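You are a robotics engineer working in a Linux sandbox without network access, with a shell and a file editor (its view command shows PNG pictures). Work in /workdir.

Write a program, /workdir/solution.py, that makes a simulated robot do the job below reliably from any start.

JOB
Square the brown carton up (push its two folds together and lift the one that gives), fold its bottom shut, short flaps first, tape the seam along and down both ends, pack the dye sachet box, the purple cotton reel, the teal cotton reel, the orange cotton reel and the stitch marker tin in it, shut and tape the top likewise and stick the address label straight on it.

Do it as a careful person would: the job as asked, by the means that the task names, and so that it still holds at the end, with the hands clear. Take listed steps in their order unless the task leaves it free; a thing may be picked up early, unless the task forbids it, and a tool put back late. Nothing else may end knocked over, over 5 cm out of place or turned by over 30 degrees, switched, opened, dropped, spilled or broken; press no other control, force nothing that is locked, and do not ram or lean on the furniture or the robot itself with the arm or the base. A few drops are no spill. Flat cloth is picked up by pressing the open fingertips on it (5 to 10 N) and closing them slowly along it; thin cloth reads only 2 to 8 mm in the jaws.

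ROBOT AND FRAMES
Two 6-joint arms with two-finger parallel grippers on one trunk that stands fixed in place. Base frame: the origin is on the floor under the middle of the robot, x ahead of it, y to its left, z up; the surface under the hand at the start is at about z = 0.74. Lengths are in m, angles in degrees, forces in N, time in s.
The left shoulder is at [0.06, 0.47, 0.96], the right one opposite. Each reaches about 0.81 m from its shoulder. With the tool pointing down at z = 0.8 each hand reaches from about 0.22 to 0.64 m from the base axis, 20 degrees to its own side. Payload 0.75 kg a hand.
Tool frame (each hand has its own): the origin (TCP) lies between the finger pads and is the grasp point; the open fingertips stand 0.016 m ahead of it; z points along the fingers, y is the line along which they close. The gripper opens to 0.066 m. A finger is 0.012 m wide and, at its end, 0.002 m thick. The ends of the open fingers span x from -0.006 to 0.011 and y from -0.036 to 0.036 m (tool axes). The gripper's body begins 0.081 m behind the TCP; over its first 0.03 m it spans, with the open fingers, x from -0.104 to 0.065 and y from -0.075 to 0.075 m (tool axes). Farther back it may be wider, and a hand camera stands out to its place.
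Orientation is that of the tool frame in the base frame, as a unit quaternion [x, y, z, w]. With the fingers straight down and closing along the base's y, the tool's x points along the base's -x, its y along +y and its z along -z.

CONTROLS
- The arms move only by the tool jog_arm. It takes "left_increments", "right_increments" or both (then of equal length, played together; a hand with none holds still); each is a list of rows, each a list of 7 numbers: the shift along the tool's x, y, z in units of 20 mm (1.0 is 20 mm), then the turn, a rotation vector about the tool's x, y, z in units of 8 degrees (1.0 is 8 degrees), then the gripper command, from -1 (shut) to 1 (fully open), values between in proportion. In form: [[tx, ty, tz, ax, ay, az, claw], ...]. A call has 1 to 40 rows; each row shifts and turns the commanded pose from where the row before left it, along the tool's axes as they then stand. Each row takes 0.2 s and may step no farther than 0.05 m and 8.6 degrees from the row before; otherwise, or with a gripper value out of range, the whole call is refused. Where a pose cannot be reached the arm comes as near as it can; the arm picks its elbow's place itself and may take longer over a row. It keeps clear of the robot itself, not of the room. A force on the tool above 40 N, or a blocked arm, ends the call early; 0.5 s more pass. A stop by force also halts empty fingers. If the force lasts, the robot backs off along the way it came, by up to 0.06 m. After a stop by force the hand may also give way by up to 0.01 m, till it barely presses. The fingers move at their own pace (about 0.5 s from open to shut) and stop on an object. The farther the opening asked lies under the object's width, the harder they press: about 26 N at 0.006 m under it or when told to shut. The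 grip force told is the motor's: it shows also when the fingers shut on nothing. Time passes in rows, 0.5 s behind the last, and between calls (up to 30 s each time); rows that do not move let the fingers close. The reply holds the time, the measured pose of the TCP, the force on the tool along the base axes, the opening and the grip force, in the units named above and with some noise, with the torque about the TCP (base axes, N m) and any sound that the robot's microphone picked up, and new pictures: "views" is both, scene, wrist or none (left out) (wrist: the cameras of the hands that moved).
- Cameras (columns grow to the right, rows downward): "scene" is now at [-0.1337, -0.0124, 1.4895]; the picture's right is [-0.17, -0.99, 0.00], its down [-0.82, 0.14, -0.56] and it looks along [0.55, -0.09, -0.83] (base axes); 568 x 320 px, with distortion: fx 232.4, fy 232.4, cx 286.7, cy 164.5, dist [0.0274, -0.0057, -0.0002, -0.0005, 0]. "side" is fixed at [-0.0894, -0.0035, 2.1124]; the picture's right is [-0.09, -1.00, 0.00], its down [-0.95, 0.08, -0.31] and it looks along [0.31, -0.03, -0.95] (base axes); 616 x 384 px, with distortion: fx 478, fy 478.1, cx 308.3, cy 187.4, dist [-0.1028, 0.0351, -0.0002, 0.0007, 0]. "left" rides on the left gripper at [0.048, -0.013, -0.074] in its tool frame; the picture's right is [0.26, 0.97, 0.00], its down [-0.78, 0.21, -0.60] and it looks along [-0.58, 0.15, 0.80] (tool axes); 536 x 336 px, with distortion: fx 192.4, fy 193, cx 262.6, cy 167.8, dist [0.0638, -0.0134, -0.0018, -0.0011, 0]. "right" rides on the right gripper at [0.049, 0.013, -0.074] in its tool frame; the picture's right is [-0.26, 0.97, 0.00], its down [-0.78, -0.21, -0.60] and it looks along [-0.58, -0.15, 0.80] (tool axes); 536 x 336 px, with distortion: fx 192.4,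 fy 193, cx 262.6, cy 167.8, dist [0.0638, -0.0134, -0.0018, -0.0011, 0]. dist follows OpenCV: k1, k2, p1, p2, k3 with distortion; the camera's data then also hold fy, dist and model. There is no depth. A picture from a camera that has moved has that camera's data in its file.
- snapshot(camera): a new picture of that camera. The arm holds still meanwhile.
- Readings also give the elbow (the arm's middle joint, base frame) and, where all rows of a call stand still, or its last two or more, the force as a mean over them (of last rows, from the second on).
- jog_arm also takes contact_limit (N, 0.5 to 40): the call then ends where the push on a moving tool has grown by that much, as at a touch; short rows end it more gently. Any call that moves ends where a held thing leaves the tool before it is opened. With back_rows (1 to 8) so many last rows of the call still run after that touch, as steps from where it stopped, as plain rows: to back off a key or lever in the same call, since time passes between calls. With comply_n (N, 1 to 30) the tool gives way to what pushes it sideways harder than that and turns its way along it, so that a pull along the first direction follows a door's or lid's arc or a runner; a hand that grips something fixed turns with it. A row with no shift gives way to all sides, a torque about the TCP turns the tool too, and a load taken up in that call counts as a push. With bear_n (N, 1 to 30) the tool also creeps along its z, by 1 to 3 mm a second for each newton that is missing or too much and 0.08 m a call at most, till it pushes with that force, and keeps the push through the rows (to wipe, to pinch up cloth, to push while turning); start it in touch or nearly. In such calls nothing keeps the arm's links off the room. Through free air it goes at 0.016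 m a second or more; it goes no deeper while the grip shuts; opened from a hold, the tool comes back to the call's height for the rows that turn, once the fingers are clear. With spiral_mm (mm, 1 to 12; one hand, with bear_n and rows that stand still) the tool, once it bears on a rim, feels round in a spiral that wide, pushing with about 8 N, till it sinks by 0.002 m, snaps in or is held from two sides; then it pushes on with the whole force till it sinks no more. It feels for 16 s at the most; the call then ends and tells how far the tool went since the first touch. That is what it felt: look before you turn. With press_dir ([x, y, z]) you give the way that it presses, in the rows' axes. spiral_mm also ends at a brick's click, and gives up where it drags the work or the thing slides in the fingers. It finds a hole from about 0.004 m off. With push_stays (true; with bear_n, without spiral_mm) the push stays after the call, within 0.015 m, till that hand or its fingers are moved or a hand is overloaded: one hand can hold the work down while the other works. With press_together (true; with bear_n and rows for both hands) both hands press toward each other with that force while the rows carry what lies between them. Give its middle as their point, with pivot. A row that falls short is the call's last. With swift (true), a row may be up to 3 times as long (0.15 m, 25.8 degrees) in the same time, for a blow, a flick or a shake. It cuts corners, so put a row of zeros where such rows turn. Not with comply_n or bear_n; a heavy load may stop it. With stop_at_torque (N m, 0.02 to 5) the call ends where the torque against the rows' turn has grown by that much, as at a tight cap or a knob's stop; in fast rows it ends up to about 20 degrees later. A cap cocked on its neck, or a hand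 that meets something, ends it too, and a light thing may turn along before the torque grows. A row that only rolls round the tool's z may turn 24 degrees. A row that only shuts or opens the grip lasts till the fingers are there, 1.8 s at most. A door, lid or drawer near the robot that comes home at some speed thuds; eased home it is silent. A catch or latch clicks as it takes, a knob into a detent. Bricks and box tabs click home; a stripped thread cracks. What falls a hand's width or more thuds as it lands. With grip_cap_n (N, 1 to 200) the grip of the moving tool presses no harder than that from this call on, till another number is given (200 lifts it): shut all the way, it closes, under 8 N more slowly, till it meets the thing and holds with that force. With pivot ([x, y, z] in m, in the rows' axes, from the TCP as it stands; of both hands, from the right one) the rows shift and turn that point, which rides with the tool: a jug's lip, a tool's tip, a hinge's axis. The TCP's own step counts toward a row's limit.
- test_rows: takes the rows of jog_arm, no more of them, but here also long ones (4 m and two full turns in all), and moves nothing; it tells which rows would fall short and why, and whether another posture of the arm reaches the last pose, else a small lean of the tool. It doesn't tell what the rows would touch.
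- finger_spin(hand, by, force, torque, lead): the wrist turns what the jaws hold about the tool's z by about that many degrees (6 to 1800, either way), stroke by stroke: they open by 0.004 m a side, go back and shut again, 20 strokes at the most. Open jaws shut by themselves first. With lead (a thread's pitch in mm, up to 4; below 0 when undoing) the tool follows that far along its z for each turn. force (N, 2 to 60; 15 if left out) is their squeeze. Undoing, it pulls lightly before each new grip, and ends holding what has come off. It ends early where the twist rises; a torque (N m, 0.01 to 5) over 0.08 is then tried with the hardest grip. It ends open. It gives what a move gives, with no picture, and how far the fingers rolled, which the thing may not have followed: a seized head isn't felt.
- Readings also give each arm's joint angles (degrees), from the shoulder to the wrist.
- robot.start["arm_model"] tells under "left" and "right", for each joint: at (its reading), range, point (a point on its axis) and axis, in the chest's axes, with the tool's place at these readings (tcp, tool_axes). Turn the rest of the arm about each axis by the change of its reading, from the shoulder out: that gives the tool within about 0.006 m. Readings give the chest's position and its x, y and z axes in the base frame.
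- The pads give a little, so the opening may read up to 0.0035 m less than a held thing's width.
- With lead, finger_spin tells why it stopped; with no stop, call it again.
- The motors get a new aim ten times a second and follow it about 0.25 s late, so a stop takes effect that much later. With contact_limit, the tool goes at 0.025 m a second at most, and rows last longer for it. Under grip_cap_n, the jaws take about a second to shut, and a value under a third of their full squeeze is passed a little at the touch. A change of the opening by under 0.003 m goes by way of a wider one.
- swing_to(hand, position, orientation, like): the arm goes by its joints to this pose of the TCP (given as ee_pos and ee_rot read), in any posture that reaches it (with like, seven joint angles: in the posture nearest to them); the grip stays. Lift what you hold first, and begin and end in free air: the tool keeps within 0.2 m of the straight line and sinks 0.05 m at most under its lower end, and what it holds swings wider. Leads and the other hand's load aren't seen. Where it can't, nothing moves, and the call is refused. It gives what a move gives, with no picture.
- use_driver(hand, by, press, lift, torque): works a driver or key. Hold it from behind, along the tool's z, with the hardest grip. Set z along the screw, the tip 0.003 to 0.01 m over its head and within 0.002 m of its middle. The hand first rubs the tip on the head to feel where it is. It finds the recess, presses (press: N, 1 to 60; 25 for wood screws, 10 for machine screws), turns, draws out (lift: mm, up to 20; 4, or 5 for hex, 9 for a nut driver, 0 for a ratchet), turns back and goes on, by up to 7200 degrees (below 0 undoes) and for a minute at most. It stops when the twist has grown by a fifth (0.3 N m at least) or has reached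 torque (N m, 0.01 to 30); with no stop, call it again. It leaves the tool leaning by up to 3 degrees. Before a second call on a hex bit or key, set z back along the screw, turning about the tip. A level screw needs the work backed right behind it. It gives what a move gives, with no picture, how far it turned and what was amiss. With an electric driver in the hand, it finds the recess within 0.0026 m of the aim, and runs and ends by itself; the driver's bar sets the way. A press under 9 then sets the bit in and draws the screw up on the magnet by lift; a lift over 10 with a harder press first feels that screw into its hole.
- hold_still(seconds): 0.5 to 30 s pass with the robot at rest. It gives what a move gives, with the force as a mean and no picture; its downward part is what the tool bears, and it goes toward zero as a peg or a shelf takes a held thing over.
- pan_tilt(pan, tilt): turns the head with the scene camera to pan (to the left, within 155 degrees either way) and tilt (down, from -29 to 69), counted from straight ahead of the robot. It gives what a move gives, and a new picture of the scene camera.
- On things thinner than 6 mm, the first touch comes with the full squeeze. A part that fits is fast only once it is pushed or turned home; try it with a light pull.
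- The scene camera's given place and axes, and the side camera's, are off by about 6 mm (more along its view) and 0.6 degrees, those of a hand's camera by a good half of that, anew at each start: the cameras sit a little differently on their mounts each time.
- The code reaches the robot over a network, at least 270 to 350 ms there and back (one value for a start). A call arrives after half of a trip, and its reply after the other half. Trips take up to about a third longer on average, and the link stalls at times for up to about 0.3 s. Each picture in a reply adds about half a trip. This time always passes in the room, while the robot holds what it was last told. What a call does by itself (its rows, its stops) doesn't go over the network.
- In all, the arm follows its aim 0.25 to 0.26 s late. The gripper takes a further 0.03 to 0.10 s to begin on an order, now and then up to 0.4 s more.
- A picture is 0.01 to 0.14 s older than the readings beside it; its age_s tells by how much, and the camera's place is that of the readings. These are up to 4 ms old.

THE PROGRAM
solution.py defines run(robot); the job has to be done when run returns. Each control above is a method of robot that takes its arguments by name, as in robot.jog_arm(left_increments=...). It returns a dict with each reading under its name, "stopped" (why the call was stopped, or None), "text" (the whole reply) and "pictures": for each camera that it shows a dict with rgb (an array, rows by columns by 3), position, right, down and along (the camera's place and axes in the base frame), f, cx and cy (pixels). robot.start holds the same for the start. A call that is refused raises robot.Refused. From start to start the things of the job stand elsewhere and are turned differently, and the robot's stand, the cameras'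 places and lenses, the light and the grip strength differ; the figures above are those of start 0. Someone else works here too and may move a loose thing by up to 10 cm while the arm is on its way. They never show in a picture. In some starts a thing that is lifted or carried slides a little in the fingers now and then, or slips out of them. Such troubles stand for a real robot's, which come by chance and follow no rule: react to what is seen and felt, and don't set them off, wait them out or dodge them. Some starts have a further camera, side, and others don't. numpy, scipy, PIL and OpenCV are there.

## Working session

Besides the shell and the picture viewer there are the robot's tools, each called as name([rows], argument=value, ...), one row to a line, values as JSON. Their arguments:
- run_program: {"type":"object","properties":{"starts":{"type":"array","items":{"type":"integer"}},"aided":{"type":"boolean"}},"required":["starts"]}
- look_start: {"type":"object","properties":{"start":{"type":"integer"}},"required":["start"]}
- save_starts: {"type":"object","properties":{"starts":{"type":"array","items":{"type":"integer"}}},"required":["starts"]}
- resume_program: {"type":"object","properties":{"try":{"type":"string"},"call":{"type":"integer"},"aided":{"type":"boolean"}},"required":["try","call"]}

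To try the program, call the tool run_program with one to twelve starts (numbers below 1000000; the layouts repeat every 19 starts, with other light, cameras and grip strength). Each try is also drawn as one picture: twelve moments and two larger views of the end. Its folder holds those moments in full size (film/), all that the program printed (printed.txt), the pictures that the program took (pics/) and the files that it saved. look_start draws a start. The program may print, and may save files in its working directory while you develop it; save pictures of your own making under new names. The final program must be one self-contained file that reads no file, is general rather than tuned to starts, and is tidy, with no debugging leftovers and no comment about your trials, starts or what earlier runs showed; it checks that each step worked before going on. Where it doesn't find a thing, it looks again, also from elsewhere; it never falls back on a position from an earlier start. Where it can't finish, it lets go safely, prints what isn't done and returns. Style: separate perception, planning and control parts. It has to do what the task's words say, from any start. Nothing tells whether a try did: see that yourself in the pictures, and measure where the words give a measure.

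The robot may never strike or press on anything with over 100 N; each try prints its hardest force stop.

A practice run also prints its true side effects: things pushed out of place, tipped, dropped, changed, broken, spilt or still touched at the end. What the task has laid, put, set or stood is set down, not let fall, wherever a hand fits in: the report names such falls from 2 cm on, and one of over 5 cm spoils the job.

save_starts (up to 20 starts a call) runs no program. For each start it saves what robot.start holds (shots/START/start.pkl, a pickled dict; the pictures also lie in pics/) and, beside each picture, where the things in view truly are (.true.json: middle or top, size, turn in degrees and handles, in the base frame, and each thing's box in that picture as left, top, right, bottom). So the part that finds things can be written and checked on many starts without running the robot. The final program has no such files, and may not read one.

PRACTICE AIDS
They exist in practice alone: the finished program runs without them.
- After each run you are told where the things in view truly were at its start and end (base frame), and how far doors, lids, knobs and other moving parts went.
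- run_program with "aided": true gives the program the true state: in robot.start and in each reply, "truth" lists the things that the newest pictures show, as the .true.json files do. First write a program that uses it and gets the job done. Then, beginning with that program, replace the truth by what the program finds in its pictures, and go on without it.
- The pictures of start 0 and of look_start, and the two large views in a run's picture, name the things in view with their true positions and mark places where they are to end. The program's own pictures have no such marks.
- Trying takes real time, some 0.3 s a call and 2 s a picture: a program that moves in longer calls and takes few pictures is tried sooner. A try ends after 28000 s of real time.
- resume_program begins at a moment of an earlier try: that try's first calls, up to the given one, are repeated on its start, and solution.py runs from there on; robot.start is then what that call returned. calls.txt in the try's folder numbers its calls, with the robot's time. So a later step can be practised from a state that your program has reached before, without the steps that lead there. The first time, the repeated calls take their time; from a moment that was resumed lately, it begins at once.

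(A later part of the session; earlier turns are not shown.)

```bash
cd /workdir; ls; ls runs 2>/dev/null | tail -20; wc -l dev/src/*
```

```text
__pycache__
dev
pics
runs
shots
solution.py
start0
tools
view
083_start16
083_start4
083_start5
083_start8
083_start9
084_start11
085_start11
086_start11
087_start11
088_start11
089_start16
090_start4
091_start13
091_start16
091_start17
091_start18
091_start21
091_start3
091_start4
091_start9
   375 dev/src/1_geometry.py
   493 dev/src/2_perception.py
   805 dev/src/3_planning.py
   217 dev/src/4_control.py
   555 dev/src/5_job.py
  2445 total
```

```bash
cd /workdir; cat dev/src/5_job.py
```

```text
# ======================================================================================
# The job
# ======================================================================================

HEAD = (-10.0, 52.0)
UNSEEN = [block(shift(0.4, 0, TABLE), (1.0, 2.0, 0.14))]
LOW_THINGS = block(shift(0.4, 0, TABLE), (1.0, 2.0, 0.05))
THINGS = ("leaflet", "address label", "tape gun", *sorted(ITEMS, key=lambda name: "reel" not in name))
WIDTHS = {"tape gun": 0.023, **{name: size[1] for name, size in ITEMS.items()}}


@dataclass(frozen=True)
class Hold:
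    """What a hand holds, a place for it on the table, and the hand's way down to that place."""
    name: str
    place: np.ndarray
    way: list


class Job:
    """The steps of the job, and what is known of the table."""

    def __init__(self, robot):
        self.arms = Arms(robot)
        self.calibration = Calibration()
        self.table = self.stations = None
        self.carton, self.doubts = None, []
        self.places, self.holds, self.used = {}, {}, []
        self.gun_grip, self.gun_home, self.label_askew = HANGING_GRIP, None, 0.0

    def steps(self):
        """What each step does, and the step."""
        return [("look round", self.survey), ("square the carton and stand it on its top", self.erect),
                ("fold the bottom's short flaps", lambda: self.fold_short_flaps(self.stations.bottom)),
                ("fold the bottom's long flaps", self.fold_long_flaps), ("tape the bottom", self.tape),
                ("turn the carton upright", self.turn_upright), ("open the top wide", self.spread_long_flaps),
                *((f"pack the {name}", partial(self.pack, name)) for name in ITEMS),
                ("fold the top's short flaps", lambda: self.fold_short_flaps(self.stations.top)),
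                ("fold the top's long flaps", self.fold_long_flaps), ("tape the top", self.tape),
                ("take the label", self.take_label), ("stick the label on", self.lay_label),
                ("smooth the label", self.smooth_label), ("take the hands clear", self.let_go)]

    def persist(self, step, tries=6):
        """Makes room and does a step; where that fails, frees the hands, looks at things afresh and tries again."""
        for attempt in range(tries):
            try:
                if attempt:
                    self.let_go()
                    self.take_stock()
                self.make_room()
                return step()
            except Failure as failure:
                if attempt == tries - 1:
                    raise
                print(f"Trying again: {failure}.")
                say("   @", *(f"{x.name}:{x.lineno}" for x in traceback.extract_tb(failure.__traceback__)[1:4]))  #DEV

    # ---- Getting about

    def obstacles(self, *without):
        if self.stations is None:
            return UNSEEN + [BASE_PLATE]
        return bulks(self.places, *without) + [BASE_PLATE, self.carton.bulk()]

    def travel(self, **poses):
        self.arms.travel(self.obstacles() + [LOW_THINGS], **poses)

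    def approach(self, paths):
        """Takes the hands to the beginning of their paths and along them."""
        self.travel(**{side: path[0].pose for side, path in paths.items()})
        self.arms.grip(rows=2, **{side: path[0].opening for side, path in paths.items()})
        self.arms.move(STEADY, **paths)
        self.arms.settle(*paths)

    def let_go(self):
        """Puts back what the hands hold, and takes them out of the way."""
        arms = self.arms
        for side in [side for side in self.holds if not self.grips(side, self.holds[side].name)]:
            print(f"The {self.holds.pop(side).name} has slipped from the fingers.")
            arms.hands[side].load = None
        low = [side for side in SIDES if clearance(apply(arms.goal(side).pose, hand_points()), self.obstacles()) < 0.03]
        for side in low:
            if arms.hands[side].load is None:
                arms.grip(**{side: max(0.05, arms.goal(side).opening)})
        for side in low:
            for back in (0.015, 0.0):
                with suppress(Failure):
                    arms.move(STEADY, **{side: shift(z=0.08) @ arms.goal(side).pose @ shift(z=-back)})
                    break
        for side in list(self.holds):
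            self.put_back(side)
        for side in SIDES:
            self.travel(**{side: HOME[side]})

    # ---- Looking

    def look(self, camera):
        return self.calibration.correct(Shot(camera, *self.arms.snapshot(camera)))

    def survey(self):
        """Calibrates arms and cameras on the flat carton, finds the things and chooses where to work."""
        arms = self.arms
        for side in SIDES:
            arms.swing(side, HOME[side])
        arms.grip(rows=1, left=FULL_OPENING, right=FULL_OPENING)
        arms.turn_head(*HEAD)
        shots = [self.look("scene")]
        self.calibration.balance(shots)
        flat = search_carton([self.calibration.correct(shots[0])], lying_carton(placed(0.35, -0.1, TABLE, -90)), 0.25, range(-40, 41, 4))
        middle, views = origin(flat.pose), {}
        for side in SIDES:
            beside = np.array([0.38, middle[1] + 0.37 * OUTWARD[side], TABLE])
            poses = calibration_poses(side, middle + 0.04 * OUTWARD[side] * Y)
            for pose in poses + [lookout(side, beside, [beside + (-0.1, 0, 0.32)], UNSEEN)]:
                arms.travel(UNSEEN, **{side: pose})
                shots.append(self.look(side))
            views[side] = [shots[0], shots[-1]]
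            arms.travel(UNSEEN, **{side: HOME[side]})
        self.calibration.balance(shots)
        self.carton, misfits = self.calibration.solve(shots, flat)
        if not confirmed(shots, self.carton, misfits):
            raise Failure("the flat carton is not to be seen")
        for side in SIDES:
            arms.hands[side].offsets = self.calibration.offsets[side]
        self.table = table_top(shots[0])
        y = origin(self.carton.bed())[1]
        for name in THINGS:
            centre, radius = {"leaflet": ((0.55, y - 0.07), 0.15), "tape gun": ((0.42, y - 0.42), 0.2)}.get(name, ((0.38, y + 0.32), 0.3))
            self.notice(name, views["right" if name == "tape gun" else "left"], centre, radius)
        self.seek_missing()
        self.stations = choose_stations(self.carton.bed(), self.places, self.table)
        say("   stations", *((origin(p)[:2], round(heading(p))) for p in (self.carton.bed(), *vars(self.stations).values())))  #DEV

    def take_stock(self):
        """Finds the carton and the things anew."""
        if self.stations is not None:
            self.observe_carton()
            self.seek_missing()

    def notice(self, name, shots, centre, radius, **threshold):
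        """Notes the place of a thing if the pictures show it."""
        place = find(shots, name, centre, radius, bulks(self.places, name) + [BASE_PLATE, self.carton.bulk()], **threshold)
        say("   ", name, None if place is None else (origin(place)[:2].round(3).tolist(), round(heading(place))), "%.2f" % find.score)  #DEV
        if place is not None:
            self.places[name] = place
        return place is not None

    def review(self, shots):
        """Notes the new places of the things that the pictures show to have been moved."""
        for name in [name for name in THINGS[1:] if name in self.places]:
            centre = origin(self.places[name])
            if find(shots, name, centre, 0.012, self.obstacles(name)) is None:
                self.notice(name, shots, centre, 0.13)

    def seek_missing(self):
        for name in THINGS:
            if name not in [*self.places, *self.used]:
                self.seek(name)

    def seek(self, name):
        """Looks for a thing all over the table."""
        for side in sorted(SIDES, key=lambda side: (side == "right") != (name in ("tape gun", "leaflet"))):
            for x, y in ((0.42, 0.25), (0.3, 0.1), (0.5, 0.08), (0.3, 0.38), (0.52, 0.38)):
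                target = np.array([x, y * OUTWARD[side] - 0.1 * (side == "right"), TABLE])
                eyes = [target + (-back, 0, up) for up in (0.26, 0.32) for back in (0.04, 0.1)]
                with suppress(Unreachable):
                    self.travel(**{side: lookout(side, target, eyes, self.obstacles(), self.arms.goal(side).pose)})
                if self.notice(name, [self.look(side)], target, 0.2):
                    return
            self.travel(**{side: HOME[side]})
        raise Failure(f"the {name} is nowhere to be seen")

    def sight(self, name, side):
        """Looks at a thing from near by, and returns the small motion from its expected place to the true one."""
        expected, shots = self.places.pop(name), [self.look(side)]
        if self.notice(name, shots, origin(expected), 0.12) or self.notice(name, shots, origin(expected), 0.01, least=0.2):
            if name in ITEMS and apart(self.places[name], expected)[1] > 90:
                self.places[name] = self.places[name] @ turn(Z, 180)
            distance, angle = apart(self.places[name], expected)
            if distance < 0.012 and angle < 10:
                return self.places[name] @ inverse(expected)
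        raise Failure(f"the {name} is not where it was")

    def expect(self, carton, *others):
        """Before the carton is handled: checks that it is still there, and notes what it should and may become."""
        if not covers([self.look("scene")], self.carton):
            say("      before", covers.last)  #DEV
            raise Failure("the carton is not where it was")
        say("      before", covers.last)  #DEV
        self.carton, self.doubts = carton, [*others, self.carton]

    def observe_carton(self):
        """Looks at the carton with all three cameras and updates its model."""
        middle = origin(self.carton.pose)
        for back in (0.06, -0.02):
            eyes = {side: [(middle[0] - back, middle[1] + out * OUTWARD[side], middle[2] + up)
                           for out, up in ((0.2, 0.22), (0.26, 0.24), (0.34, 0.26))] for side in SIDES}
            shots = self.look_at({side: middle for side in SIDES}, eyes)
            carton = locate_carton(shots, [self.carton, *self.doubts])
            if carton is not None:
                say("   carton", origin(carton.pose), round(heading(carton.pose), 1), round(carton.skew, 1), np.round(carton.upper))  #DEV
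                self.carton, self.doubts = carton, []
                self.review(shots)
                return
        raise Failure("the carton is not to be seen as it should be")

    def look_at(self, targets, eyes):
        """Pictures from the head, and from each free hand of its target from one of its eyes."""
        eyes = {side: eyes[side] for side in SIDES if self.arms.hands[side].load is None}
        self.arms.grip(rows=1, **{side: FULL_OPENING for side in eyes})
        self.travel(**{side: lookout(side, targets[side], eyes[side], self.obstacles(), self.arms.goal(side).pose) for side in eyes})
        return [self.look(camera) for camera in (*eyes, "scene")]

    # ---- Loose things

    def grips(self, side, name):
        """Whether the fingers are as far apart as a thing is wide."""
        return abs(self.arms.opening(side) - WIDTHS[name] + 0.0017) < 0.005

    def take(self, side, name, load, lift):
        """Closes a hand that is at its grasp, and lifts the thing."""
        arms, grasp = self.arms, self.arms.goal(side).pose
        arms.grip(**{side: 0.0})
        place = self.places.pop(name)
        if not self.grips(side, name):
            raise Failure(f"the fingers did not close on the {name}")
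        self.holds[side] = Hold(name, place, [shift(z=lift) @ grasp, grasp])
        arms.hands[side].load = load
        arms.move(CAREFUL, **{side: shift(z=lift) @ grasp})

    def set_down(self, side, way, opening):
        """Lowers what a hand holds along a way, and opens the hand."""
        arms = self.arms
        self.travel(**{side: way[0]})
        arms.move(CAREFUL, **{side: way[1:-1] + [shift(z=0.012) @ way[-1]]})
        arms.hands[side].load = None
        arms.move(GENTLE, **{side: way[-1]})
        if not self.grips(side, self.holds[side].name):
            raise Failure(f"the {self.holds[side].name} is no longer in the hand")
        arms.grip(**{side: opening})
        del self.holds[side]

    def put_back(self, side):
        hold = self.holds[side]
        self.set_down(side, hold.way, wide_enough(hold.name) if hold.name in ITEMS else FULL_OPENING)
        self.places[hold.name] = hold.place
        self.arms.move(STEADY, **{side: way_off(hold.name, hold.place, hold.way[-1])})
        self.notice(hold.name, [self.look(side)], origin(hold.place), 0.03)

    def pick(self, side, name, tilt):
        arms = self.arms
        grasp, ease = item_grasp(side, name, self.places[name], tilt, self.obstacles(name))
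        say("   pick", name, tilt, round(ease, 1), side)  #DEV
        if ease < 0:
            raise Unreachable(f"the {side} hand cannot get at the {name}")
        self.travel(**{side: hover(grasp)})
        arms.grip(rows=1, **{side: FULL_OPENING})
        grasp = self.sight(name, side) @ grasp
        arms.move(STEADY, **{side: grasp @ shift(z=-0.045)})
        arms.settle(side)
        self.sight(name, side)
        arms.grip(rows=1, **{side: wide_enough(name)})
        arms.move(GENTLE, **{side: grasp})
        self.take(side, name, ITEM_LOAD, 0.06)

    def make_room(self):
        """Moves the things that are in the way of the work, or that could not be taken for packing."""
        for _ in range(3 * len(ITEMS) if self.stations else 0):
            upright = self.carton.lower == SHUT
            open_carton = self.carton if upright else standing_carton(self.stations.pack, SHUT).with_flaps(long=SPREAD)
            busy = self.stations.busy(self.carton.bed() if self.carton.lying else None)
            transfer = Clearing(busy, self.table, self.carton.bulk(), open_carton.bulk()).next_transfer(self.places)
            if transfer is None:
                return
            name, side = transfer.name, transfer.side
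            self.travel(**{other: HOME[other] for other in SIDES if other != side})
            self.pick(side, name, transfer.tilt)
            pose, _ = item_grasp(side, name, transfer.spot, transfer.tilt, self.obstacles())
            self.holds[side] = Hold(name, transfer.spot, [shift(z=0.06) @ pose, pose])
            self.put_back(side)

    def pack(self, name):
        arms = self.arms
        if name not in self.used:
            self.travel(right=HOME["right"])
            self.pick("left", name, SLOTS[name][4])
            way = packing_way(self.carton, name)
            self.set_down("left", way, ITEMS[name][1] + 0.008)
            self.used.append(name)
            arms.move(STEADY, left=way[1])
            arms.move(STEADY, left=Goal(way[0], opening=FULL_OPENING))
            self.look("left")  #DEV
            say("   ", [(t["name"][:6], np.round(apply(inverse(self.carton.pose), np.array(t["centre"])) * 1000 + (0, 0, 52)).astype(int).tolist(), t.get("tilt")) for t in self.arms.robot.last.get("truth", []) if t["name"] in self.used[-1:]])  #DEV
        if len(self.used) == len(ITEMS):
            self.observe_carton()

    # ---- Erecting and folding

    def drag(self, top, motion, opening):
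        """Slides the carton over the table, pressing on a frame on its top."""
        above = self.carton.corners()[:, 2].max() + 0.07 - top[2, 3]
        approach, touch, drag, leave = sliding_goals(top, motion @ top, above, opening)
        self.travel(left=HOME["left"])
        self.approach({"right": approach})
        self.expect(replace(self.carton, pose=motion @ self.carton.pose))
        self.arms.touch(right=touch)
        self.arms.move(GENTLE, right=drag)
        self.arms.move(STEADY, right=leave)
        self.observe_carton()

    def draw_in(self):
        self.observe_carton()
        for _ in range(5):
            bed, middle = self.carton.bed(), shift(HALF_WIDTH, 0, FLAT_HEIGHT)
            distance, angle = apart(bed, self.stations.bed)
            if self.carton.skew > 10 or distance < 0.01 and angle < 4:
                return
            self.drag(*flat_pull(bed @ middle, self.stations.bed @ middle), 0.0)
        raise Failure("the flat carton does not follow the fingers")

    def square(self):
        self.draw_in()
        arms, bed = self.arms, self.carton.bed()
        if self.carton.skew < 74:
            approach, touch, squeeze, bend = (fold_goals(bed, part) for part in unfolding(self.carton.skew if self.carton.skew > 6 else FLAT_SKEW))
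            self.approach(approach)
            self.expect(*(lying_carton(bed, skew) for skew in (82, 62, 42, 22)))
            arms.touch(**touch)
            arms.move(GENTLE, **squeeze)
            arms.move(GENTLE, **bend)
            arms.move(CAREFUL, **fold_goals(bed, FOLD_LEAVE))
            self.observe_carton()
        if not 74 <= self.carton.skew <= 106:
            raise Failure("the carton did not stay square")

    def turn_over(self, stages, turned):
        approach, squeeze = map(wall_goals, stages[:2])
        self.approach(approach)
        self.expect(turned)
        self.arms.move(GENTLE, **squeeze)
        slack = max(self.arms.slack(), 0)
        if slack > 0.0065:
            raise Failure("the carton's walls gave way")
        carry, lower, release = (wall_goals(part, slack) for part in stages[2:])
        self.arms.move(STEADY, **carry)
        say("      slack", round(slack * 1000, 1), round(self.arms.slack() * 1000, 1))  #DEV
        if self.arms.slack() > 0.005:
            raise Failure("the carton has slipped from the fingers")
        self.arms.move(STEADY, **lower)
        self.arms.move(GENTLE, **release)
        self.observe_carton()

    def erect(self):
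        if self.carton.lying:
            self.square()
            standing = replace(standing_carton(self.stations.pack), skew=self.carton.skew)
            self.turn_over(standing_up(self.carton, standing), standing)
        if self.carton.lying:
            raise Failure("the carton is still lying")

    def turn_upright(self):
        if self.carton.lower != SHUT:
            upright = replace(standing_carton(self.stations.pack, SHUT), skew=180 - self.carton.skew)
            self.turn_over(turning_upright(self.carton, upright), upright)
        if self.carton.lower != SHUT:
            raise Failure("the carton is still upside down")

    def fold_short_flaps(self, place):
        """Folds the short flaps in, and carries the carton by them to where it is taped."""
        arms, rim = self.arms, self.carton.rim
        approach, sweep, pinch = map(short_flap_goals, short_flap_fold(rim))
        folded = self.carton.with_flaps(short=98)
        self.approach(approach)
        self.expect(folded)
        arms.move(CAREFUL, **sweep)
        arms.move(GENTLE, **pinch)
        if not all(CARD < arms.opening(side) < 4 * CARD for side in SIDES):
            raise Failure("the fingers did not pinch the short flaps to their walls")
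        self.carton, self.doubts = replace(folded, pose=place).resting(), [folded]
        carry, release = map(short_flap_goals, short_flap_carry(rim, self.carton.rim))
        arms.move(CAREFUL, **carry)
        arms.move(STEADY, **release)
        self.observe_carton()

    def bend_long_flaps(self, goals, stages, rest):
        """Returns the angles at which the flaps have come to rest."""
        approach, bend, back = (goals(self.carton.rim, part) for part in stages)
        self.approach(approach)
        self.expect(self.carton.with_flaps(long=rest), self.carton.with_flaps(long=rest / 2))
        self.arms.move(GENTLE, **bend)
        self.arms.move(STEADY, **back)
        self.observe_carton()
        return self.carton.upper[::2]

    def fold_long_flaps(self):
        if min(self.bend_long_flaps(long_flap_goals, long_flap_fold(min(self.carton.upper[::2])), 46)) < 32:
            raise Failure("the long flaps did not stay folded")

    def spread_long_flaps(self):
        if max(self.bend_long_flaps(spreading_goals, long_flap_spread(), SPREAD)) > -25:
            raise Failure("the long flaps did not stay open")

    # ---- Taping

    def take_gun(self):
        arms, place = self.arms, self.places["tape gun"]
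        grasp = gun_grasp(place, self.obstacles("tape gun"))
        self.travel(right=gun_view(place, grasp))
        grasp = self.sight("tape gun", "right") @ grasp
        arms.move(STEADY, right=[shift(z=0.07) @ grasp, shift(z=0.05) @ grasp])
        self.sight("tape gun", "right")
        if self.gun_home is None:
            self.gun_home = self.places["tape gun"]
        arms.move(STEADY, right=shift(z=0.015) @ grasp)
        arms.settle("right")
        arms.touch(right=on_fingertips(grasp))
        arms.move(GENTLE, right=grasp)
        self.gun_grip = HANGING_GRIP
        self.take("right", "tape gun", gun_load(self.gun_grip), 0.17)
        grasp = gun_grasp(self.gun_home, self.obstacles())
        self.holds["right"] = Hold("tape gun", self.gun_home, [shift(z=0.17) @ grasp, grasp])

    def roll(self, stages, pace=GENTLE):
        """Draws the gun through the stages and returns what was heard."""
        self.arms.sounds.clear()
        self.arms.move(pace, right=roller_goals(self.carton.rim, self.gun_grip, stages))
        gun_state(self)  #DEV
        return self.arms.sounds

    def tape(self):
        if self.carton.upper != SHUT or not self.is_taped():
            self.lay_tape()
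            if self.carton.upper != SHUT or not self.is_taped():
                raise Failure("the tape does not run along the seam and down both ends")

    def lay_tape(self):
        arms, rim = self.arms, self.carton.rim
        self.take_gun()
        self.travel(right=roller_goal(rim, self.gun_grip, *TAPE_BESIDE).pose)
        hold = seam_hold(rim)
        self.travel(left=hold[0].pose)
        self.expect(replace(self.carton, upper=SHUT))
        arms.move(STEADY, left=hold[1])
        arms.move(GENTLE, left=hold[2])
        self.roll(TAPE_READY, STEADY)
        grip = locate_gun([self.look("left"), self.look("scene")], arms.pose("right"), self.gun_grip)
        if grip is not None:
            self.gun_grip = grip
        self.roll(TAPE_FAR_WALL)
        self.roll(TAPE_FAR_HALF)
        arms.move(STEADY, left=seam_hold(rim, -0.095)[1])
        self.travel(left=side_hold(rim)[0].pose)
        arms.move(STEADY, left=side_hold(rim))
        self.roll(TAPE_NEAR_HALF)
        self.roll(TAPE_NEAR_WALL)
        self.roll(TAPE_CUT)
        self.roll(TAPE_LEAVE, STEADY)
        self.travel(right=roller_goal(rim, self.gun_grip, *TAPE_BESIDE).pose)
        arms.move(STEADY, left=side_hold(rim)[::-1])
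        self.put_back("right")
        self.observe_carton()

    def is_taped(self):
        rim = self.carton.rim
        ends = {side: apply(rim, (-OUTWARD[side] * HALF_LENGTH, 0, -0.02)) for side in SIDES}
        eyes = {side: apply(rim, grid((0.23, 0.2, 0.17), (-0.09, -0.13), (0.09, 0.14)) * (-OUTWARD[side], -OUTWARD[side], 1)) for side in SIDES}
        shares = taped_shares(self.look_at(ends, eyes), rim)
        say("   tape", shares.round(2))  #DEV
        return shares.min() > 0.85

    # ---- The label

    def make_way_for_label(self):
        """Slides the carton to where the label can be taken and laid on it; returns how far askew the fingers take it."""
        for _ in range(3):
            place = self.carton.place()
            askew, spot = choose_labelling(place, self.places, self.table)
            say("   askew", askew, origin(spot)[:2].round(2), spot is place)  #DEV
            if spot is place:
                break
            self.drag(self.carton.rim, spot @ inverse(place), FULL_OPENING)
        return askew

    def take_label(self):
        arms = self.arms
        if "address label" in self.places:
            self.label_askew = self.make_way_for_label()
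            middle = origin(self.places["address label"]) + (LABEL_HEIGHT - TABLE) * Z
            eyes = [middle + (-0.08, 0.02, up) for up in (0.17, 0.22)]
            self.travel(right=HOME["right"])
            self.travel(left=lookout("left", middle, eyes, self.obstacles(), arms.goal("left").pose))
            self.sight("address label", "left")
            frame = shift(z=LABEL_HEIGHT - TABLE) @ self.places["address label"]
            self.approach({"left": label_goals(frame, self.label_askew, LABEL_APPROACH)})
            arms.move(GENTLE, left=label_goals(frame, self.label_askew, LABEL_PINCH + LABEL_PEEL))
            arms.hands["left"].load = LABEL_LOAD
            self.places["label feeder"] = self.places.pop("address label")
            self.used.append("address label")

    def lay_label(self):
        """The left hand lays the label down, and slides its glued finger out while the right one holds the label."""
        arms, frame = self.arms, self.carton.rim @ LABEL_ON_RIM
        self.take_label()
        if arms.hands["left"].load is None:
            return
        self.approach({"right": smoothing_goals("right", frame, SMOOTH_READY)})
        self.approach({"left": label_goals(frame, self.label_askew, LABEL_ARRIVE)})
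        error = locate_label([self.look("right"), self.look("scene")], held_label(frame, self.label_askew, LABEL_ARRIVE[-1]), 5)
        if error is None:
            arms.hands["left"].load = None
            self.used.remove("address label")
            del self.places["label feeder"]
            raise Failure("the label is not in the fingers")
        aim = frame @ inverse(error) if abs(heading(error)) > 3.5 or length(origin(error)) > 0.008 else frame
        arms.move(GENTLE, left=label_goals(aim, self.label_askew, LABEL_LAY))
        self.hold_label("right")
        arms.hands["left"].load = None
        arms.move(GENTLE, left=label_goals(aim, self.label_askew, LABEL_LEAVE))

    def hold_label(self, side):
        goals = partial(smoothing_goals, side, self.carton.rim @ LABEL_ON_RIM)
        self.arms.move(CAREFUL, **{side: goals(SMOOTH_DOWN)})
        self.arms.touch(**{side: goals(SMOOTH_TOUCH)})
        self.arms.move(GENTLE, **{side: goals(SMOOTH_HOLD)})

    def smooth_label(self):
        """Each hand rubs its half of the label outwards while the other one holds the carton."""
        arms, frame = self.arms, self.carton.rim @ LABEL_ON_RIM
        for side in ("right", "left"):
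            if not arms.goal(side).push.any():
                self.approach({side: smoothing_goals(side, frame, SMOOTH_DOWN[:1])})
                self.hold_label(side)
        for side in SIDES:
            arms.move(GENTLE, **{side: smoothing_goals(side, frame, SMOOTH_RUB + SMOOTH_HOLD * (side == "left"))})
        arms.move(STEADY, **{side: smoothing_goals(side, frame, SMOOTH_DOWN[::-1]) for side in SIDES})
        self.observe_carton()
        error = locate_label([self.look(camera) for camera in (*SIDES, "scene")], self.carton.rim @ LABEL_ON_RIM, 0.5)
        if error is None or abs(heading(error)) > 6:
            print("The label does not lie straight on the carton.")


def run(robot):
    job = Job(robot)
    steps = job.steps()
    for index, (_, step) in enumerate(steps):
        try:
            job.persist(step)
        except Failure as failure:
            print(f"Stopped: {failure}. Not done: {', '.join(what for what, _ in steps[index:])}.")
            with suppress(Failure):
                job.let_go()
            return
    print("The carton is packed, taped and labelled.")
```

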